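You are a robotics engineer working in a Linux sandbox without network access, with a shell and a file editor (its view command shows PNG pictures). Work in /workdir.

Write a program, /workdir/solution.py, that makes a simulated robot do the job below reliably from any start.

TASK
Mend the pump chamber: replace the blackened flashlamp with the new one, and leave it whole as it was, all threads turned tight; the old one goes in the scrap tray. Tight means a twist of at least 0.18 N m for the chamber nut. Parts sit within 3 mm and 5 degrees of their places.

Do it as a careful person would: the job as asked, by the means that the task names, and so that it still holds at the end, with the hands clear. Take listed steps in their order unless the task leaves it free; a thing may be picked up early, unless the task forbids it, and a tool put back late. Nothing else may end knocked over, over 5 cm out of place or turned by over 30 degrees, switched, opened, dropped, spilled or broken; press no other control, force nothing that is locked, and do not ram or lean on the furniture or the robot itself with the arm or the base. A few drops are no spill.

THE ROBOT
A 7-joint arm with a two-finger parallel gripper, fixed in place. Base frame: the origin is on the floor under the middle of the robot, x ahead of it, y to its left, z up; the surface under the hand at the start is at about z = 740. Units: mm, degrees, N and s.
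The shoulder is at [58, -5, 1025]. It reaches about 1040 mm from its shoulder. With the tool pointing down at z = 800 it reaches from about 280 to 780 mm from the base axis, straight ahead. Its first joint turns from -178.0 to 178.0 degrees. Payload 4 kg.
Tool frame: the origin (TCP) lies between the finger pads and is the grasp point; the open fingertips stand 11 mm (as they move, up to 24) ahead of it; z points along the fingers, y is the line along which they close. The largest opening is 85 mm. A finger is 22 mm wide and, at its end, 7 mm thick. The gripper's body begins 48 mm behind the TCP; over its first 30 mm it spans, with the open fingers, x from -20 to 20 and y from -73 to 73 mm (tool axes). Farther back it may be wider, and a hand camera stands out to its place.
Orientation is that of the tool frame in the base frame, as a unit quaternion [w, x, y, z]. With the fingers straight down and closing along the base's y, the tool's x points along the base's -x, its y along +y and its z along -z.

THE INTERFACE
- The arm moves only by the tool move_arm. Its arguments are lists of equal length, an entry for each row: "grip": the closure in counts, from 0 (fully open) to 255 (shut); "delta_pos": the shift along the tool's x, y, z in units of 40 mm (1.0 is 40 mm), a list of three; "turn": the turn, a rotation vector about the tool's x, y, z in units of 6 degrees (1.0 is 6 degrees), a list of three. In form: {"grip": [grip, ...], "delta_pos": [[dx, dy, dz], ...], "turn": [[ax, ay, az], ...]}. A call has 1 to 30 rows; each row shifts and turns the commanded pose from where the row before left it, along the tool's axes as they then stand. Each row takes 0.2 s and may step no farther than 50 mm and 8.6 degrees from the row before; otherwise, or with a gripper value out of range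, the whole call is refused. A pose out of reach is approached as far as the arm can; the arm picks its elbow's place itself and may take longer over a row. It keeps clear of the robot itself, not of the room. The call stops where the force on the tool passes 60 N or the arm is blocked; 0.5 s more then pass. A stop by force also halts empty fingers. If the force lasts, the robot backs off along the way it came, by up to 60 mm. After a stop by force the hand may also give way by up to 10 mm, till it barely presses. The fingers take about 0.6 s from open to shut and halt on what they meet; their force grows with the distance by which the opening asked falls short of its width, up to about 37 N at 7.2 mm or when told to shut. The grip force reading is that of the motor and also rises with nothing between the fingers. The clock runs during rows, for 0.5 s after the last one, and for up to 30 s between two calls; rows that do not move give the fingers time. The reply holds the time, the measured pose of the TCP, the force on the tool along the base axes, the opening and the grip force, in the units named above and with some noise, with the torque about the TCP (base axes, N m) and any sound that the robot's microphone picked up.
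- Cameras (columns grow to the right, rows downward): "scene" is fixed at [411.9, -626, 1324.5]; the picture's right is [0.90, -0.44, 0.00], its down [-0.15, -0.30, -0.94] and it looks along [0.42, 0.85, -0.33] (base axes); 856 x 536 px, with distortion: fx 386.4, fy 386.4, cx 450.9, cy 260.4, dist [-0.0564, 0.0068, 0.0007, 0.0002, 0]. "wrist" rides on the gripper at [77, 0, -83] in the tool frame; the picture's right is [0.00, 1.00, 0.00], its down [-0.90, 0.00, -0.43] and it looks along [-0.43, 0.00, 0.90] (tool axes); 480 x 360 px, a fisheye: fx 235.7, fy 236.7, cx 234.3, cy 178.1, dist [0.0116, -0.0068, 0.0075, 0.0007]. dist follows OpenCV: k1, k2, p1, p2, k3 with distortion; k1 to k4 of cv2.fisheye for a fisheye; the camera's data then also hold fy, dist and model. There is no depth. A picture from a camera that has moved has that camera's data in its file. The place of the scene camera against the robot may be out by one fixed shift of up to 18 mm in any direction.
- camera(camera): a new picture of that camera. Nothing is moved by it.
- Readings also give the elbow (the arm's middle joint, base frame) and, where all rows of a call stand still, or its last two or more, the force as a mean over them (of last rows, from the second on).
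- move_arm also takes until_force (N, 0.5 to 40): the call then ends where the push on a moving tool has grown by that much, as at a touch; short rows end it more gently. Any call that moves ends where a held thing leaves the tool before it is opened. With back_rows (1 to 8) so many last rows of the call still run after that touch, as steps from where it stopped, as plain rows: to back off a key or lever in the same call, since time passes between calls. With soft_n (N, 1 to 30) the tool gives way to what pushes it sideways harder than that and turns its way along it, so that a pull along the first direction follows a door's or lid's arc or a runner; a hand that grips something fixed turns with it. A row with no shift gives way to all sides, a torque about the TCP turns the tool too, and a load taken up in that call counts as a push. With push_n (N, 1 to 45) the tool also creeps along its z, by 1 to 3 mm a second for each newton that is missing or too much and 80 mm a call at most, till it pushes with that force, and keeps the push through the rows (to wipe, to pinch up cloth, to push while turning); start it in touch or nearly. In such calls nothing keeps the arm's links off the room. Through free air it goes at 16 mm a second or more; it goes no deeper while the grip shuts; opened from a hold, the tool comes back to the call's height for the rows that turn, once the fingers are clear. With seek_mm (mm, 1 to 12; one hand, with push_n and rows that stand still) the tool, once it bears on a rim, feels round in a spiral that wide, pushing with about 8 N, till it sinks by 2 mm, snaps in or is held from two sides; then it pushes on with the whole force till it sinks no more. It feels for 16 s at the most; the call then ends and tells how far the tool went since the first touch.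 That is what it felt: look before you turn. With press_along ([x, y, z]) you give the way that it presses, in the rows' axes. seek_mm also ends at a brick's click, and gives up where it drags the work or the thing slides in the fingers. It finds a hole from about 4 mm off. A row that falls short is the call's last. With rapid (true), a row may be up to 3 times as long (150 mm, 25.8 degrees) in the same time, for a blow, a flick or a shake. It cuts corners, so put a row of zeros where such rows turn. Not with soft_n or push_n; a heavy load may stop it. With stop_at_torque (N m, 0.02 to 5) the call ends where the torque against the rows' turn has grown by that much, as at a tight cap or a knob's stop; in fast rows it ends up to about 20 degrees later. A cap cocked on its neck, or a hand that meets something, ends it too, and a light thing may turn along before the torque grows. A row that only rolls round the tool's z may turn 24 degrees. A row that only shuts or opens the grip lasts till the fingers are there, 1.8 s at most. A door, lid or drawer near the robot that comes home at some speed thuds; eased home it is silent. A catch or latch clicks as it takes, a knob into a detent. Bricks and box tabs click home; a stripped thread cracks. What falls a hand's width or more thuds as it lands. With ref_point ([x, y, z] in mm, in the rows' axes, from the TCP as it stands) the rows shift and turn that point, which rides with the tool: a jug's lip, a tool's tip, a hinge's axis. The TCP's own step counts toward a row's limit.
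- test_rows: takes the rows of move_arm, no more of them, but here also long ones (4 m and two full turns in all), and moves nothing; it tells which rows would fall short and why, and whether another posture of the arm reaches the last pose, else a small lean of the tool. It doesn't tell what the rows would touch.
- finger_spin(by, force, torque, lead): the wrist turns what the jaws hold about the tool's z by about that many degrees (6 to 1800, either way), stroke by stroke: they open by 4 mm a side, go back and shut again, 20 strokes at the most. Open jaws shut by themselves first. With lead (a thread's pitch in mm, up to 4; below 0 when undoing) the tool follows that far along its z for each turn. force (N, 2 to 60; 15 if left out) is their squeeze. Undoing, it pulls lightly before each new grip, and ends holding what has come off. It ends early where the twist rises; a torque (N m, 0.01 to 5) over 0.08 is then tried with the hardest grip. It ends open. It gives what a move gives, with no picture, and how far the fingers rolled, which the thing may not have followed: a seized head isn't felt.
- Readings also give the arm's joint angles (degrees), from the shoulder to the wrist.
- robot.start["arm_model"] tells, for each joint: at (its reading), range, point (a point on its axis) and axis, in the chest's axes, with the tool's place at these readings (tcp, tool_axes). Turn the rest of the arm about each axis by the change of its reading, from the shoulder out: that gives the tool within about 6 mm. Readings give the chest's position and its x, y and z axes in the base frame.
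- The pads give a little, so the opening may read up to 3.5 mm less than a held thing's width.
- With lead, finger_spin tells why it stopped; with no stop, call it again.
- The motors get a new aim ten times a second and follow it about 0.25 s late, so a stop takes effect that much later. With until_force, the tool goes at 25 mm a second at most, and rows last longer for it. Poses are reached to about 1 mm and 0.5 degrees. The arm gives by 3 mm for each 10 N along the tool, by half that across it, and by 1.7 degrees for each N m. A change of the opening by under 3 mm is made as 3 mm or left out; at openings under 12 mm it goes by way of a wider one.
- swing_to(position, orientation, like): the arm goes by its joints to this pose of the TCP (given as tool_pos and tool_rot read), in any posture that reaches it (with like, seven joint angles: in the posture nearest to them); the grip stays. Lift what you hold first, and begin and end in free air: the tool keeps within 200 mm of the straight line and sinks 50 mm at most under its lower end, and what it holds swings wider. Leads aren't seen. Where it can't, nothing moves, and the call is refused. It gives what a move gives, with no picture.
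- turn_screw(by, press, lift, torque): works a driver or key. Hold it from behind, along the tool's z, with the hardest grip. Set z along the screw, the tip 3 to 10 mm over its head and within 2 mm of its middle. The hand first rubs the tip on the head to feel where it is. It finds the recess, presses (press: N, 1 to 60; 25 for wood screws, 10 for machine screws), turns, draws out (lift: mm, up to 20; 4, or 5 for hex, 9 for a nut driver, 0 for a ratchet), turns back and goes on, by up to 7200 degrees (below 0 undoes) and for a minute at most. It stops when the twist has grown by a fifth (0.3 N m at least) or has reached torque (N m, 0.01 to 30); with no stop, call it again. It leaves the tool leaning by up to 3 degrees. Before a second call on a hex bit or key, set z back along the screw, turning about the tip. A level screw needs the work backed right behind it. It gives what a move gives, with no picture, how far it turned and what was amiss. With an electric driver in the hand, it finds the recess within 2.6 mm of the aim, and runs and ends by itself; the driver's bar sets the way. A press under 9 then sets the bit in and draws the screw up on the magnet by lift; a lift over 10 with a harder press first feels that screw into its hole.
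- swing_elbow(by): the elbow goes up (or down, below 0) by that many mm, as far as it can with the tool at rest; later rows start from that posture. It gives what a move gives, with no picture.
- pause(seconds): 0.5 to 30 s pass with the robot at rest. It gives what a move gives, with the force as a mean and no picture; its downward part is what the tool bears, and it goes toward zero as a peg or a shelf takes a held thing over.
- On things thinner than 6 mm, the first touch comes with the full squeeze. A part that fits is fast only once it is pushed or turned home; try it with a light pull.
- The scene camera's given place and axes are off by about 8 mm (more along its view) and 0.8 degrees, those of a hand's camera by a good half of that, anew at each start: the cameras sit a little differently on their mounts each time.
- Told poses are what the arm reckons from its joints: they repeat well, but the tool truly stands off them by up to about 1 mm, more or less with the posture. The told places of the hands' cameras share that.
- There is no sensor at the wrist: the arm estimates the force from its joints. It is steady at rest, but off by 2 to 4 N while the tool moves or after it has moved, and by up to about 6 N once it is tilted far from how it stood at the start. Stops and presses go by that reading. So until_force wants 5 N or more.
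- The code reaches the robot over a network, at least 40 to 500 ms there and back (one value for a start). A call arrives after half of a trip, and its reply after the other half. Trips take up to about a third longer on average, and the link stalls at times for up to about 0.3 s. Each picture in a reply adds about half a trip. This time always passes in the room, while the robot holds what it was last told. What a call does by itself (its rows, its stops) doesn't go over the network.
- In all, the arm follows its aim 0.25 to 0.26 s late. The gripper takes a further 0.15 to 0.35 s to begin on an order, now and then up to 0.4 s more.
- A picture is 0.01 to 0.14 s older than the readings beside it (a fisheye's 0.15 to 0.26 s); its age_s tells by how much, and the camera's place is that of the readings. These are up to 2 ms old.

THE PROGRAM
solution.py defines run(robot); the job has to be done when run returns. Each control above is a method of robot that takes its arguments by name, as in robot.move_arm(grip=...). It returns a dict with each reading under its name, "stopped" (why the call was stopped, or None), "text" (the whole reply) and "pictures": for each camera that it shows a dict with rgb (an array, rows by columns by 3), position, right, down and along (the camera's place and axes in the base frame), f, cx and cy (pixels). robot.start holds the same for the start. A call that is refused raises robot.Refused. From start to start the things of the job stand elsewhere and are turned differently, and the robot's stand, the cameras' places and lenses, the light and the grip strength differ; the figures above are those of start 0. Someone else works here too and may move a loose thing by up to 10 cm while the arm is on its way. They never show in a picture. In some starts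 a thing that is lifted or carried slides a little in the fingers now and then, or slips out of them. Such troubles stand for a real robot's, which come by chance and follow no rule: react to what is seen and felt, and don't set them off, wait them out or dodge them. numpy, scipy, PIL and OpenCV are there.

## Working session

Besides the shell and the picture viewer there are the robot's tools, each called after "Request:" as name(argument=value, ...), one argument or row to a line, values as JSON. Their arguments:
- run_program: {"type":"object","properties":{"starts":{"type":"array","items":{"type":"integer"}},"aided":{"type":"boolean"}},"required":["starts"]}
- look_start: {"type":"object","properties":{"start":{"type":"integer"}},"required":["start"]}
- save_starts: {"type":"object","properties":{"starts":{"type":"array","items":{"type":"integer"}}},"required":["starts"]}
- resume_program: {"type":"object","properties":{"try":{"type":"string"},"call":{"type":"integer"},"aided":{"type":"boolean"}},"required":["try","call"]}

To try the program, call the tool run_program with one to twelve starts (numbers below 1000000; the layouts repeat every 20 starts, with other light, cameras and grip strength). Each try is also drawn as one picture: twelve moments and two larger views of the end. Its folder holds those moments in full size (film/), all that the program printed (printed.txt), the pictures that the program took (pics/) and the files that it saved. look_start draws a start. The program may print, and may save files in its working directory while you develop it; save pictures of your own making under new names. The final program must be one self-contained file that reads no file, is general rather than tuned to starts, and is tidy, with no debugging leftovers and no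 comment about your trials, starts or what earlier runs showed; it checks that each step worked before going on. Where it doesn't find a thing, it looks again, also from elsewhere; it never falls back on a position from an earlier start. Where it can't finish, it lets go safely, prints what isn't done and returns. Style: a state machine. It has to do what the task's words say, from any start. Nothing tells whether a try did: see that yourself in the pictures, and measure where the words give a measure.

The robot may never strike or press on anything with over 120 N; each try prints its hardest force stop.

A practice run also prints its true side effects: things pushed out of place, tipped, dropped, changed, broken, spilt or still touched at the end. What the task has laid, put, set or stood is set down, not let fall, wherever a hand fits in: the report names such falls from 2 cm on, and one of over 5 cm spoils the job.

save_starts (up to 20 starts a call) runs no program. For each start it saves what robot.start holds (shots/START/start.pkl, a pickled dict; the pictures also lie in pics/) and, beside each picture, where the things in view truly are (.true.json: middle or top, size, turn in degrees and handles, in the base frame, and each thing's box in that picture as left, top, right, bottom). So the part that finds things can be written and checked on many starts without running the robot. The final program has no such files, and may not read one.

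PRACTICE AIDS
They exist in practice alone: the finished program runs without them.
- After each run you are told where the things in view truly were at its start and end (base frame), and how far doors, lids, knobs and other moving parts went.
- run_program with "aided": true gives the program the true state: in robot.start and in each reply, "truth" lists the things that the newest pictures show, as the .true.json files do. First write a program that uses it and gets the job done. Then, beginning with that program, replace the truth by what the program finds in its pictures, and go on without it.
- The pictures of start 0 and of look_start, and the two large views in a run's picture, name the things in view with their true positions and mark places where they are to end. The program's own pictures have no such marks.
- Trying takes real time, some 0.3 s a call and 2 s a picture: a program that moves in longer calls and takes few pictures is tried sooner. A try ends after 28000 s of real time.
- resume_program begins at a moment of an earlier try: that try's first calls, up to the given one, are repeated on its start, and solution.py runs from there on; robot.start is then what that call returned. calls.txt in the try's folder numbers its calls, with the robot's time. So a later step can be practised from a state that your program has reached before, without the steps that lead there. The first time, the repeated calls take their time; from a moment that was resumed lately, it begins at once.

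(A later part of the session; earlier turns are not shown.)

Request:
run_program(
  starts=[3024,3203,3000,3062,3037,3053,3009,3052,3048,3011,3014,3005],
  aided=true,
)

```text
start 3024: the program ran to its end; ended at 1785 s after 575 calls; force stops 0; side effects: none; picture: runs/045_start3024/film.png
truly, at the start (base frame, mm): new flashlamp middle [518.0, -173.0, 746.0], turned -1.0 degrees; chamber cover middle [490.0, -20.0, 783.0], turned -90.0 degrees; chamber nut middle [490.0, 61.0, 808.0], turned -90.0 degrees; chamber nut middle [490.0, -101.0, 808.0], turned -90.0 degrees; scrap tray top [602.0, 165.0, 744.0], turned -73.0 degrees; pump chamber leaflet middle [804.0, -133.0, 873.0], turned -84.0 degrees
truly, at the end (base frame, mm): chamber cover middle [490.0, -20.0, 783.0], turned -90.0 degrees; chamber nut middle [490.0, 61.0, 808.0], turned 99.0 degrees; chamber nut middle [490.0, -101.0, 808.0], turned 26.0 degrees; blackened flashlamp middle [604.0, 166.0, 750.0], turned -73.0 degrees; scrap tray top [606.0, 166.0, 744.0], turned -72.0 degrees; scrap tray middle [606.0, 166.0, 751.0], turned -72.0 degrees; pump chamber leaflet middle [804.0, -133.0, 873.0], turned -84.0 degrees
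The new lamp is in, the chamber is shut and tight, and the old lamp is in the scrap tray.

start 3203: the program ran to its end; ended at 1818 s after 603 calls; force stops 0; side effects: none; picture: runs/045_start3203/film.png
truly, at the start (base frame, mm): new flashlamp middle [497.0, -231.0, 746.0], turned -63.0 degrees; chamber cover middle [540.0, -20.0, 783.0], turned -90.0 degrees; chamber nut middle [540.0, 61.0, 808.0], turned -90.0 degrees; chamber nut middle [540.0, -101.0, 808.0], turned -90.0 degrees; scrap tray top [659.0, 249.0, 744.0], turned -94.0 degrees
truly, at the end (base frame, mm): chamber cover middle [541.0, -20.0, 783.0], turned -90.0 degrees; chamber nut middle [540.0, 61.0, 808.0], turned 180.0 degrees; chamber nut middle [540.0, -101.0, 808.0], turned 3.0 degrees; blackened flashlamp middle [653.0, 249.0, 750.0], turned -94.0 degrees; scrap tray top [659.0, 249.0, 744.0], turned -94.0 degrees; pump chamber leaflet middle [841.0, -131.0, 873.0], turned -91.0 degrees; scrap tray middle [659.0, 249.0, 751.0], turned -94.0 degrees
The new lamp is in, the chamber is shut and tight, and the old lamp is in the scrap tray.

start 3000: the program ran to its end; ended at 962 s after 320 calls; force stops 0; side effects: none; picture: runs/045_start3000/film.png
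truly, at the start (base frame, mm): new flashlamp middle [567.0, -98.0, 746.0], turned 57.0 degrees; chamber cover middle [440.0, -20.0, 783.0], turned -90.0 degrees; chamber nut middle [440.0, 61.0, 808.0], turned -90.0 degrees; chamber nut middle [440.0, -101.0, 808.0], turned -90.0 degrees; scrap tray top [435.0, 219.0, 744.0], turned -53.0 degrees; pump chamber leaflet middle [743.0, -136.0, 873.0], turned -92.0 degrees
truly, at the end (base frame, mm): new flashlamp middle [567.0, -98.0, 746.0], turned 57.0 degrees; ceramic reflector middle [381.0, -24.0, 755.0], turned -89.0 degrees; chamber cover middle [334.0, -20.0, 757.0], turned -90.0 degrees; chamber nut middle [532.0, 62.0, 747.0], turned 156.0 degrees; chamber nut middle [471.0, -198.0, 747.0], turned -151.0 degrees; blackened flashlamp middle [440.0, -20.0, 780.0], turned -90.0 degrees; scrap tray top [435.0, 219.0, 744.0], turned -53.0 degrees; scrap tray middle [435.0, 219.0, 751.0], turned -53.0 degrees; pump chamber leaflet middle [743.0, -136.0, 873.0], turned -92.0 degrees
Stopped: the reflector can't be found again. Not done: take out the reflector; find the re

start 3062: the program ran to its end; ended at 1140 s after 368 calls; force stops 0; side effects: none; picture: runs/045_start3062/film.png
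truly, at the start (base frame, mm): new flashlamp middle [585.0, -15.0, 746.0], turned 114.0 degrees; chamber cover middle [490.0, -20.0, 783.0], turned -90.0 degrees; chamber nut middle [490.0, 61.0, 808.0], turned -90.0 degrees; chamber nut middle [490.0, -101.0, 808.0], turned -90.0 degrees; scrap tray top [573.0, 225.0, 744.0], turned -107.0 degrees; pump chamber leaflet middle [782.0, -125.0, 873.0], turned -92.0 degrees
truly, at the end (base frame, mm): new flashlamp middle [585.0, -15.0, 746.0], turned 114.0 degrees; ceramic reflector middle [446.0, -159.0, 758.0], turned -92.0 degrees; chamber cover middle [388.0, -16.0, 757.0], turned -100.0 degrees; chamber nut middle [579.0, 86.0, 747.0], turned 140.0 degrees; chamber nut middle [580.0, -115.0, 747.0], turned 117.0 degrees; blackened flashlamp middle [490.0, -20.0, 780.0], turned -90.0 degrees; scrap tray top [573.0, 225.0, 744.0], turned -107.0 degrees; pump chamber leaflet middle [782.0, -125.0, 873.0], turned -92.0 degrees; scrap tray middle [573.0, 225.0, 751.0], turned -107.0 degrees
Stopped: too many goes to take out the reflector. Not done: take out the reflector; find t

start 3037: the program ran to its end; ended at 1106 s after 386 calls; force stops 0; side effects: none; picture: runs/045_start3037/film.png
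truly, at the start (base frame, mm): new flashlamp middle [381.0, -110.0, 746.0], turned -5.0 degrees; chamber cover middle [440.0, 30.0, 783.0], turned -90.0 degrees; chamber nut middle [440.0, 111.0, 808.0], turned -90.0 degrees; chamber nut middle [440.0, -51.0, 808.0], turned -90.0 degrees; scrap tray top [540.0, 169.0, 744.0], turned -83.0 degrees; scrap tray middle [540.0, 169.0, 751.0], turned -83.0 degrees
truly, at the end (base frame, mm): new flashlamp middle [440.0, 31.0, 780.0], turned -90.0 degrees; ceramic reflector middle [440.0, 31.0, 779.0], turned -90.0 degrees; chamber cover middle [379.0, 30.0, 757.0], turned -90.0 degrees; chamber nut middle [445.0, 192.0, 747.0], turned 105.0 degrees; chamber nut middle [529.0, -69.0, 747.0], turned 162.0 degrees; blackened flashlamp middle [543.0, 170.0, 750.0], turned -83.0 degrees; scrap tray top [540.0, 169.0, 744.0], turned -83.0 degrees; scrap tray middle [540.0, 169.0, 751.0], turned -83.0 degrees; pump chamber leaflet middle [738.0, -79.0, 873.0], turned -89.0 degrees; yellow lens cap middle [345.0, 442.0, 746.0], turned -90.0 degrees; blue lens cap middle [409.0, 442.0, 746.0], turned -90.0 degrees; red lens cap middle [473.0, 442.0, 746.0], turned -90.0 degrees
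Stopped: too many goes to put back the cover. Not done: put back the cover; set the nuts o

start 3053: the program ran to its end; ended at 1547 s after 560 calls; force stops 0; side effects: none; picture: runs/045_start3053/film.png
truly, at the start (base frame, mm): new flashlamp middle [566.0, 8.0, 746.0], turned -87.0 degrees; chamber cover middle [440.0, 30.0, 783.0], turned -90.0 degrees; chamber nut middle [440.0, 111.0, 808.0], turned -90.0 degrees; chamber nut middle [440.0, -51.0, 808.0], turned -90.0 degrees; scrap tray top [501.0, 294.0, 744.0], turned -98.0 degrees; pump chamber leaflet middle [731.0, -75.0, 873.0], turned -93.0 degrees
truly, at the end (base frame, mm): chamber cover middle [440.0, 30.0, 783.0], turned -90.0 degrees; chamber nut middle [480.0, 200.0, 753.0], turned -79.0 degrees; chamber nut middle [440.0, -51.0, 808.0], turned -73.0 degrees; blackened flashlamp middle [508.0, 294.0, 750.0], turned -98.0 degrees; scrap tray top [502.0, 295.0, 744.0], turned -98.0 degrees; scrap tray middle [502.0, 295.0, 751.0], turned -98.0 degrees; red lens cap middle [473.0, 442.0, 746.0], turned -90.0 degrees; blue lens cap middle [409.0, 442.0, 746.0], turned -90.0 degrees; purple lens cap middle [537.0, 442.0, 746.0], turned -90.0 degrees; yellow lens cap middle [345.0, 442.0, 746.0], turned -90.0 degrees; green lens cap middle [601.0, 442.0, 746.0], turned -90.0 degrees; microscope leaflet middle [751.0, 360.0, 873.0], turned 90.0 degrees; pump chamber leaflet middle [731.0, -75.0, 873.0], turned -93.0 degrees
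Stopped: too many goes to set the nuts on their studs. Not done: set the nuts on their stu

start 3009: the program ran to its end; ended at 718 s after 166 calls; force stops 0; side effects: none; picture: runs/045_start3009/film.png
truly, at the start (base frame, mm): new flashlamp middle [672.0, 54.0, 746.0], turned -77.0 degrees; chamber cover middle [540.0, 80.0, 783.0], turned -90.0 degrees; chamber nut middle [540.0, 161.0, 808.0], turned -90.0 degrees; chamber nut middle [540.0, -1.0, 808.0], turned -90.0 degrees; scrap tray top [604.0, 312.0, 744.0], turned -122.0 degrees; yellow lens cap middle [445.0, 492.0, 746.0], turned -90.0 degrees
truly, at the end (base frame, mm): 
Stopped: the cover can't be found again. Not done: take off the cover; take out the reflec

start 3052: the program ran to its end; ended at 1025 s after 326 calls; force stops 0; side effects: pc old lamp was dropped, not set down; picture: runs/045_start3052/film.png
truly, at the start (base frame, mm): new flashlamp middle [661.0, -85.0, 746.0], turned 175.0 degrees; chamber cover middle [540.0, -70.0, 783.0], turned -90.0 degrees; chamber nut middle [540.0, 11.0, 808.0], turned -90.0 degrees; chamber nut middle [540.0, -151.0, 808.0], turned -90.0 degrees; scrap tray top [638.0, 200.0, 744.0], turned -68.0 degrees
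truly, at the end (base frame, mm): new flashlamp middle [661.0, -85.0, 746.0], turned 175.0 degrees; ceramic reflector middle [636.0, -5.0, 755.0], turned -90.0 degrees; chamber cover middle [450.0, -70.0, 757.0], turned -90.0 degrees; chamber nut middle [574.0, 92.0, 747.0], turned -143.0 degrees; chamber nut middle [629.0, -150.0, 747.0], turned 22.0 degrees; blackened flashlamp middle [581.0, 117.0, 746.0], turned -63.0 degrees; scrap tray top [638.0, 200.0, 744.0], turned -68.0 degrees; scrap tray middle [638.0, 200.0, 751.0], turned -68.0 degrees; red lens cap middle [573.0, 342.0, 746.0], turned -90.0 degrees; blue lens cap middle [509.0, 342.0, 746.0], turned -90.0 degrees; purple lens cap middle [637.0, 342.0, 746.0], turned -90.0 degrees; yellow lens cap middle [445.0, 342.0, 746.0], turned -90.0 degrees; green lens cap middle [701.0, 342.0, 746.0], turned -90.0 degrees; microscope leaflet middle [851.0, 260.0, 873.0], turned 90.0 degrees; pump chamber leaflet middle [844.0, -181.0, 873.0], turned -89.0 degrees
Stopped: too many goes to lay the old lamp in the scrap tray. Not done: lay the old lamp i

start 3048: the program ran to its end; ended at 1481 s after 514 calls; force stops 0; side effects: none; picture: runs/045_start3048/film.png
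truly, at the start (base frame, mm): new flashlamp middle [650.0, 23.0, 746.0], turned 147.0 degrees; chamber cover middle [540.0, 80.0, 783.0], turned -90.0 degrees; chamber nut middle [540.0, 161.0, 808.0], turned -90.0 degrees; chamber nut middle [540.0, -1.0, 808.0], turned -90.0 degrees; scrap tray top [624.0, 354.0, 744.0], turned -83.0 degrees; yellow lens cap middle [445.0, 492.0, 746.0], turned -90.0 degrees; blue lens cap middle [509.0, 492.0, 746.0], turned -90.0 degrees
truly, at the end (base frame, mm): chamber cover middle [540.0, 80.0, 783.0], turned -90.0 degrees; chamber nut middle [728.0, 280.0, 747.0], turned -41.0 degrees; chamber nut middle [540.0, -1.0, 808.0], turned -1.0 degrees; blackened flashlamp middle [624.0, 355.0, 750.0], turned -83.0 degrees; scrap tray top [624.0, 354.0, 744.0], turned -83.0 degrees; scrap tray middle [624.0, 354.0, 751.0], turned -83.0 degrees; purple lens cap middle [637.0, 492.0, 746.0], turned -90.0 degrees; red lens cap middle [573.0, 492.0, 746.0], turned -90.0 degrees; green lens cap middle [701.0, 492.0, 746.0], turned -90.0 degrees; blue lens cap middle [509.0, 492.0, 746.0], turned -90.0 degrees; microscope leaflet middle [851.0, 410.0, 873.0], turned 90.0 degrees; yellow lens cap middle [445.0, 492.0, 746.0], turned -90.0 degrees; pump chamber leaflet middle [845.0, -32.0, 873.0], turned -90.0 degrees
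Stopped: too many goes to set the nuts on their studs. Not done: set the nuts on their stu

start 3011: the program ran to its end; ended at 1805 s after 530 calls; force stops 0; side effects: none; picture: runs/045_start3011/film.png
truly, at the start (base frame, mm): new flashlamp middle [652.0, -266.0, 746.0], turned 116.0 degrees; chamber cover middle [640.0, -70.0, 783.0], turned -90.0 degrees; chamber nut middle [640.0, 11.0, 808.0], turned -90.0 degrees; chamber nut middle [640.0, -151.0, 808.0], turned -90.0 degrees; scrap tray top [755.0, 207.0, 744.0], turned -75.0 degrees
truly, at the end (base frame, mm): chamber cover middle [640.0, -71.0, 783.0], turned -90.0 degrees; chamber nut middle [640.0, 11.0, 808.0], turned 103.0 degrees; chamber nut middle [640.0, -151.0, 808.0], turned 142.0 degrees; blackened flashlamp middle [759.0, 209.0, 750.0], turned -75.0 degrees; scrap tray top [755.0, 207.0, 744.0], turned -75.0 degrees; pump chamber leaflet middle [941.0, -174.0, 873.0], turned -90.0 degrees; scrap tray middle [755.0, 207.0, 751.0], turned -75.0 degrees
The new lamp is in, the chamber is shut and tight, and the old lamp is in the scrap tray.

start 3014: the program ran to its end; ended at 1681 s after 515 calls; force stops 0; side effects: none; picture: runs/045_start3014/film.png
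truly, at the start (base frame, mm): new flashlamp middle [720.0, -61.0, 746.0], turned -96.0 degrees; chamber cover middle [590.0, 30.0, 783.0], turned -90.0 degrees; chamber nut middle [590.0, 111.0, 808.0], turned -90.0 degrees; chamber nut middle [590.0, -51.0, 808.0], turned -90.0 degrees; scrap tray top [700.0, 263.0, 744.0], turned -87.0 degrees; yellow lens cap middle [495.0, 442.0, 746.0], turned -90.0 degrees; blue lens cap middle [559.0, 442.0, 746.0], turned -90.0 degrees; red lens cap middle [623.0, 442.0, 746.0], turned -90.0 degrees
truly, at the end (base frame, mm): chamber cover middle [590.0, 30.0, 783.0], turned -90.0 degrees; chamber nut middle [590.0, 111.0, 808.0], turned 38.0 degrees; chamber nut middle [590.0, -51.0, 808.0], turned 104.0 degrees; blackened flashlamp middle [706.0, 263.0, 750.0], turned -87.0 degrees; scrap tray top [700.0, 263.0, 744.0], turned -87.0 degrees; scrap tray middle [700.0, 263.0, 751.0], turned -87.0 degrees; pump chamber leaflet middle [877.0, -77.0, 873.0], turned -93.0 degrees
The new lamp is in, the chamber is shut and tight, and the old lamp is in the scrap tray.

start 3005: the program ran to its end; ended at 1806 s after 562 calls; force stops 0; side effects: none; picture: runs/045_start3005/film.png
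truly, at the start (base frame, mm): new flashlamp middle [619.0, -120.0, 746.0], turned 58.0 degrees; chamber cover middle [540.0, 30.0, 783.0], turned -90.0 degrees; chamber nut middle [540.0, 111.0, 808.0], turned -90.0 degrees; chamber nut middle [540.0, -51.0, 808.0], turned -90.0 degrees; scrap tray top [564.0, 305.0, 744.0], turned -54.0 degrees
truly, at the end (base frame, mm): chamber cover middle [540.0, 31.0, 783.0], turned -90.0 degrees; chamber nut middle [540.0, 111.0, 808.0], turned 10.0 degrees; chamber nut middle [540.0, -51.0, 808.0], turned 125.0 degrees; blackened flashlamp middle [564.0, 307.0, 750.0], turned -54.0 degrees; scrap tray top [564.0, 305.0, 744.0], turned -54.0 degrees; pump chamber leaflet middle [813.0, -85.0, 873.0], turned -87.0 degrees; scrap tray middle [564.0, 305.0, 751.0], turned -54.0 degrees
The new lamp is in, the chamber is shut and tight, and the old lamp is in the scrap tray.
```

```bash
cd /workdir; for d in runs/045_*; do echo "== ${d: -4}"; grep -E "PRINT" $d/log.txt | grep -v ": drop\|Stopped\|The new lamp is in" | sed 's/^ *[0-9.]* PRINT //; s/Another go to [^:]*: /  /' | cut -c1-90 | uniq -c | sed 's/^ *//'; done
```

```text
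== 3000
1 DROP nut mid 0.4 ([118, 14, 10], -150.0, 29)
3   the fingers met something on the way down to the nut
1 DROP nut lift 40.6 ([-81, 0, 74], 63.0, 0)
1 DROP reflector lift 47.9 ([4, -59, 15], -89.0, 180)
== 3005
1 DROP nut lift 57.5 ([81, 1, 75], 142.0, 0)
1 DROP nut lift 59.7 ([81, 1, 75], 147.0, 0)
1 DROP nut lift 43.0 ([-81, 0, 75], 28.0, 0)
== 3009
1 DROP cover mid 0.6 None
== 3011
1 DROP nut mid 0.8 ([-145, 33, 7], -105.0, 180)
1 DROP nut mid 0.4 ([-106, 60, 7], -92.0, 0)
1 DROP nut lift 42.5 ([-42, 92, 7], 147.0, 180)
== 3014
1 DROP nut lift 52.1 ([81, 0, 74], 115.0, 0)
1 DROP nut lift 50.1 ([81, 0, 74], 122.0, 0)
== 3024
1 DROP old lamp lift 41.7 ([-1, 0, 40], -90.0, 11)
1   stopped in row 7: the held thing left the tool; the commanded pose is now the measured o
1 DROP nut lift 57.1 ([48, 1, 68], -165.0, 0)
1 DROP nut lift 53.3 ([-151, 65, 7], -133.0, 0)
== 3037
1 DROP cover mid 0.3 ([1, -61, 17], -90.0, 0)
7   the fingers met something on the way down to the cover
== 3048
1 DROP nut lift 45.3 ([81, -1, 74], 1.0, 0)
1 DROP nut mid 0.6 ([-201, 187, 7], -41.0, 180)
1 DROP old lamp mid 0.4 ([-127, 38, 15], -88.0, 14)
7   the pose is out of reach
== 3052
1 DROP old lamp mid 0.7 ([-187, 41, 6], -63.0, 165)
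7   the fingers met something on the way down to the old lamp
== 3053
1 DROP nut mid 0.5 ([61, 109, 7], -16.0, 180)
1 DROP nut mid 0.1 ([-54, 63, 13], 98.0, 90)
1 DROP new lamp mid 0.4 None
1   the nut is no longer between the fingers
5   the fingers met something on the way down to the nut
== 3062
1   stopped in row 4: the held thing left the tool; the commanded pose is now the measured o
1 DROP reflector mid 0.4 ([79, -66, 18], -91.0, 90)
1   the fingers met something on the way down to the reflector
6   the fingers did not shut on the reflector
== 3203
1   the bench has no room for the nut
1 DROP nut lift 55.0 ([-80, 0, 74], -5.0, 0)
1 DROP nut mid 0.9 ([-139, 55, 7], 104.0, 0)
1   the bench has no room for the cover
1 DROP nut lift 58.6 ([15, 119, 7], -56.0, 180)
1   stopped in row 8: the held thing left the tool; the commanded pose is now the measured o
```

```bash
cd /workdir && ls && cat build.sh && wc -l src/*.py && cat src/ctl.py
```

```text
build.sh
dev
log.txt
pics
runs
shots
solution.py
src
start0
v
#!/bin/bash
cd /workdir; cat src/vis.py src/ctl.py "$@" > solution.py; python3 -c "import solution" && awk 'length>120{print FILENAME": "FNR" too long"}' src/vis.py src/ctl.py; rm -rf __pycache__
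   854 src/ctl.py
   590 src/ctl_v1.py
   720 src/ctl_v2.py
   800 src/ctl_v3.py
   842 src/ctl_v4.py
    55 src/dev.py
    20 src/drop.py
    33 src/exp1.py
    27 src/exp2.py
    11 src/exp3.py
    20 src/exp4.py
     9 src/exp5.py
    17 src/exp6.py
    11 src/rubtest.py
    14 src/twist.py
   412 src/vis.py
   386 src/vis_v2.py
   393 src/vis_v3.py
   393 src/vis_v4.py
  5607 total


@dataclass(eq=False)
class Part:
    name: str
    kind: Kind
    pose: np.ndarray         # where it was last seen
    seat: np.ndarray = None  # where it goes in the chamber
    seated: bool = False

    @property
    def attitudes(self):
        """The kinds that it may look like after a fall."""
        return NUT_ATTITUDES if self.kind in NUT_ATTITUDES else [self.kind]


# ---------------------------------------------------------------------------------- the arm

class Setback(Exception):
    """A step failed, but another go may mend it."""


class Stuck(Exception):
    """The job can't go on."""


def upright(heading):
    """The angles of the tool pointing down. Its heading is the bearing of its x, where the camera is."""
    return heading, 0.0, 180.0


def tool_angles(tool, heading_near):
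    heading, pitch, roll = angles_of(tool)
    return np.array([nearest(heading, heading_near), pitch, nearest(roll, 180)])


class Arm:
    """Moves the tool to poses in the base frame, and takes pictures with the hand camera."""

    SHUT = 255
    PAD_GIVE = 3.5
    STILL = (0, 0, 0, 0, 0, 0)

    def __init__(self, robot):
        self.robot = robot
        self.mount, self.gain = np.eye(4), np.ones(3)  # the camera's corrections: pose and white balance
        self.grip = 0
        model = robot.start["arm_model"]
        shoulder, elbow, wrist = np.array(model["point"])[1:6:2]
        self.shoulder = shoulder + robot.start["chest position"]
        self.reach, self.hand_length = norm(elbow - shoulder) + norm(wrist - elbow) - 15, norm(model["tcp"] - wrist)
        self.read(robot.start)
        self.rebase()

    def read(self, reply):
        self.reply, self.gap = reply, reply["finger_gap"]
        self.tool = frame(reply["tool_pos"])
        self.tool[:3, :3] = Rotation.from_quat(np.roll(reply["tool_rot"], -1)).as_matrix()
        return reply["stopped"] or ""

    def rebase(self):
        """Take the measured pose for the commanded one. The heading counts turns as the wrist does."""
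        wrist = self.reply["joint angles"][-1] + math.degrees(math.atan2(self.tool[1, 3], self.tool[0, 3]))
        self.aim, self.angles = self.tool.copy(), tool_angles(self.tool, wrist)

    @property
    def position(self):
        return place_of(self.aim)

    @property
    def heading(self):
        return self.angles[0]

    def within_reach(self, position, angles):
        """These angles, leant outwards if the wrist could not get there otherwise."""
        tool, axis = frame(position, *angles), np.cross(position - self.shoulder, UP)
        for _ in range(15):
            if norm(apply(tool, -self.hand_length * UP) - self.shoulder) > self.reach:
                tool[:3, :3] = Rotation.from_rotvec(axis / norm(axis), degrees=True).as_matrix() @ tool[:3, :3]
        return tool_angles(tool, angles[0])

    def send(self, rows, **guard):
        for first in range(0, len(rows), 30):
            batch = np.array(rows[first:first + 30])
            stop = self.read(self.robot.move_arm(grip=[self.grip] * len(batch), delta_pos=(batch[:, :3] / 40).tolist(),
                                                 turn=(batch[:, 3:] / 6).tolist(), **guard))
            if stop:
                self.rebase()
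                return stop
        return ""

    def move(self, position, angles=None, step=30.0, wait=0, **guard):
        """Wait for some rows, then go in a straight line, so many mm a row. Gives the reason if it was stopped."""
        angles = self.within_reach(position, self.angles if angles is None else angles)
        shift, turn = position - self.position, angles - self.angles
        count = max(1, math.ceil(norm(shift) / step), math.ceil(norm(turn) / 7))
        rows, aim = [], self.aim
        for share in np.arange(1, count + 1) / count:
            goal = frame(self.position + share * shift, *self.angles + share * turn)
            change, aim = inv(aim) @ goal, goal
            rows.append(np.r_[place_of(change), Rotation.from_matrix(change[:3, :3]).as_rotvec(degrees=True)])
        stop = self.send([self.STILL] * wait + rows + [self.STILL] * 2, **guard)
        if stop:
            return stop
        error = inv(aim) @ self.tool
        if norm(place_of(error)) > 6 or norm(angles_of(error)) > 4:
            self.rebase()
            return "the pose is out of reach"
        # Rows are relative, so the reckoned aim is drawn towards each measured pose: a little, if it is near.
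        pull = 0.25 if norm(place_of(error)) < 2 else 1.0
        self.aim, self.angles = aim @ frame(pull * place_of(error), *pull * angles_of(error)), angles
        return ""

    def go(self, position, angles=None, step=30.0, **guard):
        """A move that has to arrive."""
        stop = self.move(position, angles, step, **guard)
        if stop:
            raise Setback(stop)

    def touch(self, position):
        """Creep towards a position and come to rest. Tells whether something was in the way."""
        stop = self.move(position, step=1.2, until_force=6)
        self.rest()
        return bool(stop)

    def rub(self, way):
        """Press down lightly and go to and fro, so that what is held drops into a close fit."""
        middle = self.position - 1.5 * UP
        for side in 1.5, -1.5, 0:
            self.move(middle + side * way, step=0.4)

    def wring(self, degrees, **guard):
        """Shut the fingers hard and roll clockwise in one call, so that a twist counts from the open hand."""
        self.grip = self.SHUT
        return self.move(self.position, upright(self.heading - degrees), wait=5, **guard)

    def square_up(self, position):
        """Swing to a position in free air, with the elbow up and every joint near the middle of its range."""
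        with suppress(self.robot.Refused):
            self.read(self.robot.swing_to(position=position, orientation=[0, 1, 0, 0], like=[0, 20, 0, 80, 0, 80, 0]))
            self.rebase()

    def rest(self, rows=3):
        self.send([self.STILL] * rows)

    def counts(self, gap):
        return round(self.SHUT * max(1 - gap / 85, 0))

    def set_gap(self, gap):
        self.grip = self.counts(gap)
        self.rest()

    def has(self, kind):
        """Whether the shut fingers stand as far apart as on a part of this kind."""
        return abs(self.gap - kind.thickness) < self.PAD_GIVE

    def has_lost(self, kind):
        return self.gap < kind.thickness - self.PAD_GIVE

    def spin(self, **settings):
        """Gives the reason if it was stopped, and how far the fingers rolled."""
        stop = self.read(self.robot.finger_spin(**settings))
        self.grip = self.SHUT if self.reply["grasp_force"] > 8 else self.counts(self.gap)
        self.rebase()
        return stop, abs(float(self.reply.get("fingers rolled", 0)))

    def view(self, reply):
        return View(reply["pictures"]["wrist"], self.tool, self.gap, self.mount, self.gain)

    def look(self):
        return self.view(self.robot.camera(camera="wrist"))


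# ---------------------------------------------------------------------------------- handling

WORKSPACE = 540, 0, 740  # the middle of the arm's reach, at about the height of the bench
CLEARANCE = 88           # over the bench, of the fingertips or of what they carry
SLACK = 14               # of the open fingers round a part
VERY_SURE = 0.72         # the least sureness for a part that may be anywhere
SURE = 0.6               # for one that is measured where it is expected
FAIRLY_SURE = 0.35       # for one that is only checked there, against any background
BASE = 170, 70, 24       # the size of the chamber's base
NUDGES = (0, 0), (0, 0), (1, 0), (-1, 0), (0, 1), (0, -1), (2, 0), (-2, 0)  # of a part that won't go into its seat


class Handler:
    """Finds, picks up and puts down parts round the chamber."""

    def __init__(self, robot):
        self.arm = Arm(robot)
        self.chamber = frame(WORKSPACE)    # once it is found: on the bench, with x along the chamber
        self.parts = []
        self.at_hand = None                # the part that is being worked on
        self.held, self.hold = None, None  # the part in the fingers, and its pose in the tool's frame

    @property
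    def bench(self):
        return self.chamber[2, 3]

    @property
    def lengthwise(self):
        """The nearer heading along the chamber."""
        return nearest(yaw_of(self.chamber), 90 if self.arm.heading > 10 else -90, 180)

    @property
    def crosswise(self):
        return nearest(yaw_of(self.chamber) + 90, 0, 180)

    @property
    def clear_height(self):
        hanging = self.hold[2, 3] + self.held.kind.size[2] / 2 if self.held else 0
        return self.bench + CLEARANCE + max(hanging, fingertip(0))

    def outwards(self, place):
        """The heading at which both fingers stand alike far from the chamber."""
        x, y, _ = apply(inv(self.chamber), place)
        return nearest(yaw_of(self.chamber) + math.degrees(math.atan2(y, x - np.clip(x, -80, 80))), -10, 180)

    def rise(self):
        if self.arm.position[2] < self.clear_height - 2:
            self.arm.go(at_height(self.arm.position, self.clear_height), step=10)

    def travel(self, position, heading):
        """Go over a position, high enough to pass over the chamber."""
        self.rise()
        self.arm.go(at_height(position, max(position[2], self.clear_height)), upright(heading), 18 if self.held else 35)

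    # Finding

    def look_at(self, place, heading, height):
        """A picture with a place in the middle of what the fingers leave free."""
        over = frame((min(place[0], self.chamber[0, 3] + 110), place[1], self.bench + height), heading)
        self.travel(apply(over, (0.18 * (height + 83) - 77, 0, 0)), heading)
        if self.arm.grip and not self.held:
            self.arm.set_gap(85)
        return self.arm.look()

    def look_round(self, place):
        """Pictures to search in, each with the middle and the radius of its field."""
        yield self.look_at(place, self.crosswise, 170), place, 170
        for offset in 0, 200, -200:
            middle = apply(self.chamber, (offset, 0, 0))
            yield self.look_at(middle, self.crosswise, 250), middle, 300
        for heading in -90, 90:
            yield self.look_at(place, heading, 180), place, 220

    def is_twin(self, part, pose):
        """Whether another part of the same name is known to be at this pose."""
        return any(norm((other.pose - pose)[:2, 3]) < 20 for other in self.parts
                   if other.name == part.name and other is not part)

    def on_bench(self, part):
        return part.pose[2, 3] - part.kind.size[2] / 2 < self.bench + 2

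    def spot(self, part, kind, view, middle, radius):
        """The pose at which a picture best shows the part lying on the bench, if it does."""
        best, best_merit = None, 0.55
        for guess, colour_score in kind.candidates(view, at_height(middle, self.bench + kind.size[2] / 2), radius):
            pose, sureness = kind.measure(view, guess)
            if sureness > VERY_SURE and sureness * colour_score > best_merit and not self.is_twin(part, pose):
                best, best_merit = pose, sureness * colour_score
        return best

    def note_found(self, part, pose, view):
        """Take up a new pose. A round part's x is set so that the fingers have the most room."""
        def room(yaw):
            local = grid(14, 36, 2)
            free = view.colours(apply(frame(at_height(place_of(pose), self.bench), yaw), local))["bench"]
            return round(free[abs(local[..., 1]) > 20].mean(), 1)

        if part.kind.period:
            yaw = nearest(yaw_of(pose), yaw_of(part.pose), part.kind.period)
        else:
            yaw = max(self.outwards(place_of(pose)) + np.array([0, 30, -30, 60, -60, 90]), key=room)
        part.pose, part.seated = pose @ frame(yaw=yaw - yaw_of(pose)), False

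    def find(self, part):
        """Search the bench for a part."""
        for view, middle, radius in self.look_round(place_of(part.pose)):
            pose = self.spot(part, part.kind, view, middle, radius)
            if pose is not None:
                return self.note_found(part, pose, view)
        raise Stuck(f"the {part.name} is nowhere to be seen")

    def look_about(self, place):
        """Pictures of a place from three sides."""
        return [self.look_at(place + side, self.crosswise, 140) for side in ((-50, 60, 0), (-50, -60, 0), (10, 0, 0))]

    def fit_nearby(self, part, kind, views, near):
        """The pose, at any height and slant, at which the pictures best show a part near a pose."""
        def possible(pose):
            bottom = apply(inv(self.chamber), place_of(pose)) - (kind.size[2] / 2 - 4) * UP
            return not (abs(bottom) < np.multiply(BASE, (0.5, 0.5, 1))).all() and not self.is_twin(part, pose)

        def promise(pose):
            return sum(kind.likeness(view, pose) * kind.closeness(view, pose) for view in views)

        guesses = [part.seat]
        for height in self.bench + kind.size[2] / 2 + np.arange(0, 72, 8):
            place = at_height(place_of(near), height)
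            guesses.append(frame(place, yaw_of(near)))
            guesses += [guess for guess, _ in kind.candidates(views[-1], place, 100, step=2)]
        fits = [kind.triangulate(views, guess) for guess in sorted(filter(possible, guesses), key=promise)[-6:]]
        return max((fit for fit in fits if possible(fit[0])), key=lambda fit: fit[1], default=(None, 0))

    def find_nearby(self, part, near):
        """Search for a part near a pose, in any attitude. Tells whether it was found."""
        views = self.look_about(place_of(near))
        pose, sureness, kind = max(((*self.fit_nearby(part, kind, views, near), kind) for kind in part.attitudes),
                                   key=lambda fit: fit[1] - fit[2].clutter)
        if sureness < kind.clutter:
            return False
        part.kind, off_seat = kind, place_of(pose) - place_of(part.seat)
        if norm(off_seat[:2]) < 2.5 and off_seat[2] < 2.5:
            part.pose, part.seated = part.seat if kind.period else frame(off_seat) @ part.seat, True
        else:
            lying = frame(at_height(place_of(pose), self.bench + kind.size[2] / 2), yaw_of(pose))
            self.note_found(part, lying if distance(pose, lying) < 2 else pose, views[-1])
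< truncated lines 352-560 >
... = self.reflector = self.old_lamp = self.new_lamp = self.tray = None
        self.nuts, self.nuts_on, self.nuts_off, self.nuts_tight = [], [], [], []

    # Means

    def add_part(self, name, kind, place):
        seat = self.chamber @ frame(place)
        self.parts.append(Part(name, kind, seat, seat, seated=True))
        return self.parts[-1]

    def spot_cover(self, view, radius):
        """The cover on the chamber, as the camera sees it before it is calibrated."""
        guesses = COVER.candidates(view, at_height(view.eye, self.bench + COVER_SEAT), radius, step=3)
        doubt = (15, 15, 15, 5, 0.5, 0.5)
        fits = [fit_pose([view], cover_outline, guess, doubt, (16, 8, 4, 2.5)) for guess, _ in guesses]
        pose, confirmed = max(fits, key=lambda fit: fit[1], default=(None, 0))
        return pose if confirmed > 0.6 else None

    def feel_height(self, place, expected):
        """The height of what is at a place, by two touches with the shut fingers."""
        self.travel(at_height(place, expected + fingertip(0) + 25), self.lengthwise)
        self.arm.set_gap(0)
        heights = []
        for lift in 4, 25:
            if not self.arm.touch(at_height(place, expected + fingertip(0) - 20)):
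                raise Setback("the chamber was seen but can't be felt")
            heights.append(self.arm.tool[2, 3] - fingertip(0))
            self.arm.go(self.arm.position + lift * UP, step=10)
        return min(heights)

    def refit(self, part):
        """Put a part back in its seat, and feel that it is right down."""
        self.transfer(part, part.seat)
        top = part.seat[2, 3] + part.kind.size[2] / 2
        if self.feel_height(place_of(part.seat), top) > top + 1.5:
            self.at_hand = part
            raise Setback(f"the {part.name} stands too high")

    def feel_nut(self, nut):
        """How high a nut on its stud is over the bench."""
        half = NUT.size[2] / 2
        height = self.feel_height(place_of(nut.pose), self.bench + NUT_HOME + half) - half
        nut.pose = frame(at_height(place_of(nut.pose), height), yaw_of(nut.seat))
        return height - self.bench

    def turn_nut(self, nut, rise):
        """Screw the nut between the fingers so far up its stud, or down if that is negative."""
        arm, way, turns = self.arm, math.copysign(1, rise), abs(rise) / PITCH
        for _ in range(6):
            arm.go(place_of(nut.pose) + (NUT.depth + 1) * UP, upright(self.crosswise))
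            stop, rolled = arm.spin(by=-way * 360 * min(turns, 3), force=37, lead=-way * PITCH,
                                    torque=0.8 if rise > 0 else 0.3)
            done = min(rolled / 360, turns)
            nut.pose, turns = frame(way * PITCH * done * UP) @ nut.pose, turns - done
            if "come off" in stop:
                self.held, self.hold = nut, frame((NUT.depth + 1) * UP, roll=180)
            if self.held or turns < 0.1:
                return

    def unscrew(self, nut):
        """Turn a nut till it is in the fingers, or loose on the tip of its stud."""
        height = self.feel_nut(nut)
        self.approach(nut)
        if nut.seated:
            nut.seat = frame(at_height(place_of(nut.pose), self.bench + NUT_LOOSE), yaw_of(nut.seat))
            self.turn_nut(nut, max(NUT_LOOSE - height, 0) + 0.7)
            nut.seated = False

    def turn_over(self, nut):
        """Tip the held nut on top of the cover: from its face onto its rim, and from its rim onto the other face."""
        def leaning(lean, rise, shift=0):
            tool = place @ frame(rise * UP, pitch=lean) @ frame((shift, 0, fingertip(0) - 1.7), roll=180)
            return place_of(tool), tool_angles(tool, 0)

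        arm, end = self.arm, math.copysign(1, (inv(self.chamber) @ nut.seat)[0, 3])
        place, on_rim = self.chamber @ frame((48 * end, 0, NUT_HOME), 90 - 90 * end), (NUT.size[0] - NUT.size[2]) / 2
        standing = nut.kind is STANDING_NUT
        quarter_turns = [] if standing else [(0, on_rim, -4)]
        self.hold = frame(place_of(self.hold), roll=180)
        if not self.lower(place @ frame(standing * on_rim * UP)):
            raise Setback("the nut can't be set on the cover")
        nut.pose, self.held = place, None
        arm.set_gap(NUT.thickness + SLACK)
        for before, after, shift in quarter_turns + [(on_rim, 0, 4)]:
            arm.go(*leaning(0, 10), step=10)
            arm.go(*leaning(45, 14, shift))
            arm.touch(leaning(45, before, shift)[0])
            arm.set_gap(0)
            if not arm.has(NUT):
                raise Setback("the fingers did not shut on the upturned nut")
            arm.go(*leaning(45, 25, shift), step=6)
            arm.go(*leaning(-45, 25, shift))
            arm.touch(leaning(-45, after - 1, shift)[0])
            arm.set_gap(NUT.thickness + SLACK)
            arm.go(*leaning(-45, 14, shift), step=6)
        self.find_again(nut)

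    def wring(self, nut, **guard):
        """One tightening stroke with the hardest grip. Gives the reason if it was stopped."""
        self.arm.go(place_of(nut.pose) + NUT.depth * UP, upright(self.crosswise + 28))
        stop = self.arm.wring(56, **guard)
        self.arm.set_gap(NUT.thickness + SLACK)
        return stop

    def tighten(self, nut):
        """Turn a nut till the pads slip on it. Tells whether it took enough twist on the way."""
        self.approach(nut)
        self.wring(nut)
        tight = any("torque" in self.wring(nut, stop_at_torque=TIGHT + TWIST_ERROR) for _ in range(4))
        for _ in range(2):
            self.wring(nut)
        return tight

    def find_tray(self):
        """Search till the tray has been seen from right above."""
        for _ in range(3):
            before = self.tray.pose
            self.find(self.tray)
            if distance(self.tray.pose, before) < 30:
                return
        raise Setback("the scrap tray doesn't stay where it was seen")

    # States

    def find_chamber(self):
        arm = self.arm
        lookouts = [np.add(WORKSPACE[:2], side) for side in ((-40, -250), (-40, 250), (110, 0), (-140, 0))]
        arm.square_up([500, 0, 1080])
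        cover = self.spot_cover(arm.look(), 500)
        while True:
            if cover is not None:
                self.chamber = frame(at_height(place_of(cover), self.bench), nearest(yaw_of(cover), -90, 180))
                cover = self.spot_cover(self.look_at(place_of(cover), self.lengthwise, 250), 200)
            if cover is not None:
                break
            if not lookouts:
                raise Stuck("the pump chamber is nowhere to be seen")
            cover = self.spot_cover(self.look_at(lookouts.pop(0), arm.heading, 340), 500)
        top = self.feel_height(place_of(cover), cover[2, 3] + COVER_TOP - COVER_SEAT)
        self.chamber = frame(at_height(place_of(cover), top - COVER_TOP), nearest(yaw_of(cover), -90, 180))
        return State.CALIBRATE

    def calibrate(self):
        """Look at the cover from three sides, then solve for the chamber's pose and the camera's mount."""
        arm, matches = self.arm, []
        first, across = self.lengthwise, self.crosswise
        viewpoints = ((first, (-25, 0, 170)), (first, (0, 0, 112)),
                      (across, (-30, STUD, 125)), (across, (-30, 0, 112)), (across, (-30, -STUD, 125)),
                      (2 * across - first, (0, 0, 112)), (2 * across - first, (-25, 0, 170)))
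        arm.set_gap(85)
        for heading, offset in viewpoints:
            self.travel(apply(frame(place_of(self.chamber), heading), offset), heading)
            view = arm.look()
            cover = self.spot_cover(view, 150)
            if cover is not None:
                turn = frame(yaw=180 * (cover[:3, 0] @ self.chamber[:3, 0] < 0))
                matches.append(match_edges(view, cover @ turn, cover_outline, 2))
        if len(matches) < 6:
            raise Setback("the cover can't be made out from close by")

        def poses(values):
            return frame(values[:3], *values[3:6]), self.chamber @ frame((*values[6:8], 0), values[8])

        def errors(values):
            mount, chamber = poses(values)
            for found in matches:
                found.view.camera = found.view.told @ mount
            return np.concatenate([found.misfit(chamber @ frame(COVER_SEAT * UP)) for found in matches])

        solution = least_squares(errors, least_squares(errors, np.zeros(9)).x, loss="cauchy", f_scale=0.5)
        if np.median(abs(solution.fun)) > 0.7:
            raise Setback("the pictures of the cover don't agree")
        arm.mount, self.chamber = poses(solution.x)
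        return State.TAKE_STOCK

    def take_stock(self):
        view, points = self.look_at(place_of(self.chamber), self.crosswise, 250), apply(self.chamber, grid(150, 140, 4))
        bench_colours = view.sample(view.project(points))[view.shows(points)] + 1
        self.arm.gain = self.arm.gain * np.median(bench_colours[:, 1:2] / bench_colours, axis=0)
        self.parts = []
        self.nuts = [self.add_part("nut", NUT, (end, 0, NUT_LOOSE)) for end in (STUD, -STUD)]
        self.nuts_on = list(self.nuts)
        self.cover = self.add_part("cover", COVER, COVER_SEAT * UP)
        self.reflector = self.add_part("reflector", REFLECTOR, REFLECTOR_SEAT * UP)
        self.old_lamp = self.add_part("old lamp", OLD_LAMP, LAMP_SEAT * UP)
        self.new_lamp = Part("new lamp", NEW_LAMP, self.chamber)
        self.tray = Part("scrap tray", TRAY, self.chamber)
        self.find(self.new_lamp)
        self.find(self.tray)
        return State.REMOVE_NUT

    def remove_nut(self):
        nut, *others = self.nuts_on
        if not self.on_bench(nut):
            spot = self.parking_spot(nut, [*others, self.cover, self.reflector])
            if nut.seated:
                self.unscrew(nut)
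            self.transfer(nut, spot)
        self.nuts_off.append(self.nuts_on.pop(0))
        return State.REMOVE_NUT if self.nuts_on else State.REMOVE_COVER

    def remove_cover(self):
        self.park(self.cover, [self.reflector])
        return State.REMOVE_REFLECTOR

    def remove_reflector(self):
        self.park(self.reflector)
        return State.READ_POLARITY

    def read_polarity(self):
        """A lamp's red end belongs in the red contact."""
        view = self.look_at(place_of(self.chamber), self.crosswise, 150)
        contacts = [apply(self.chamber, grid(10, 9, 1) + (end, 0, LAMP_SEAT + 4)) for end in (55, -55)]
        ahead, behind = (view.colours(points)["red"].mean() for points in contacts)
        if abs(ahead - behind) < 0.3:
            raise Setback("the red contact can't be told from the other")
        seat = self.chamber @ frame(LAMP_SEAT * UP, 0 if ahead > behind else 180)
        self.old_lamp.pose = self.old_lamp.seat = self.new_lamp.seat = seat
        return State.SCRAP_OLD_LAMP

    def scrap_old_lamp(self):
        self.find_tray()
        place = at_height(place_of(self.tray.pose), self.bench + TRAY_FLOOR + OLD_LAMP.size[2] / 2)
        self.transfer(self.old_lamp, frame(place, nearest(yaw_of(self.tray.pose), yaw_of(self.old_lamp.pose), 180)))
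        return State.INSPECT if self.new_lamp.seated else State.FIT_NEW_LAMP

    def fit_new_lamp(self):
        self.transfer(self.new_lamp, self.new_lamp.seat)
        return State.FIT_REFLECTOR

    def fit_reflector(self):
        self.refit(self.reflector)
        return State.FIT_COVER

    def fit_cover(self):
        self.refit(self.cover)
        return State.SET_NUT

    def set_nut(self):
        nut = self.nuts_off[0]
        if not nut.seated or nut.kind is not NUT:
            self.pick_up(nut)
            if nut.kind is not NUT:
                self.turn_over(nut)
                return State.SET_NUT
            self.transfer(nut, nut.seat)
        return State.RUN_DOWN_NUT

    def run_down_nut(self):
        nut = self.nuts_off[0]
        for _ in range(3):
            self.approach(nut)
            if not nut.seated:
                return State.SET_NUT
            self.turn_nut(nut, self.bench + NUT_HOME - 0.3 - nut.pose[2, 3])
            if abs(self.feel_nut(nut) - NUT_HOME) < 0.7:
                nut.pose = frame((NUT_HOME - NUT_LOOSE) * UP) @ nut.seat
                self.nuts_on.append(self.nuts_off.pop(0))
                return State.SET_NUT if self.nuts_off else State.TIGHTEN_NUTS
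        print("A nut binds before it is down, so it is set on anew.")
        self.unscrew(nut)
        return State.SET_NUT

    def tighten_nuts(self):
        self.nuts_tight += [nut for nut in self.nuts if nut not in self.nuts_tight and self.tighten(nut)]
        if len(self.nuts_tight) < len(self.nuts):
            raise Setback("the twist on a nut stays too low")
        return State.INSPECT

    def inspect(self):
        self.find_tray()
        lamp = self.old_lamp
        if not self.sees(lamp, self.look_at(place_of(lamp.pose), self.crosswise, 130)):
            self.find_again(lamp)
        ends = apply(inv(self.tray.pose) @ lamp.pose, [(end * OLD_LAMP.size[0] / 2, 0, 0) for end in (1, -1)])
        if (abs(ends) > np.array(TRAY.size) / 2).any():
            return State.SCRAP_OLD_LAMP
        view = self.look_at(place_of(self.chamber), self.crosswise, 200)
        for part in self.cover, *self.nuts:
            if not self.sees(part, view):
                raise Setback(f"the {part.name} doesn't show in its place")
        return State.DONE

    def recover(self):
        self.get_clear()
        if self.held:
            self.put_back()
        if self.at_hand:
            self.find_again(self.at_hand)
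        return self.step

    # The machine

    def give_up(self, reason):
        """Tell what is left, set down what the fingers hold, and get clear."""
        states = list(State)
        left = states[states.index(self.step):states.index(State.RECOVER)]
        print(f"Stopped: {reason}. Not done: {'; '.join(state.value for state in left)}.")
        for _ in range(3):
            with suppress(Setback, self.arm.robot.Refused):
                self.get_clear()
                if self.held:
                    self.put_back()
                return

    def work(self):
        state, goes = self.step, Counter()
        while state is not State.DONE:
            if state is not State.RECOVER:
                self.step = state
            goes[self.step, state] += 1
            if goes[self.step, state] > GOES:
                raise Stuck(f"too many goes to {state.value}")
            try:
                state = getattr(self, state.name.lower())()
            except Setback as setback:
                print(f"Another go to {state.value}: {setback}")
                state = State.RECOVER


def run(robot):
    job = Job(robot)
    try:
        job.work()
    except (Stuck, robot.Refused) as reason:
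        job.give_up(reason)
    else:
        print("The new lamp is in, the chamber is shut and tight, and the old lamp is in the scrap tray.")
```

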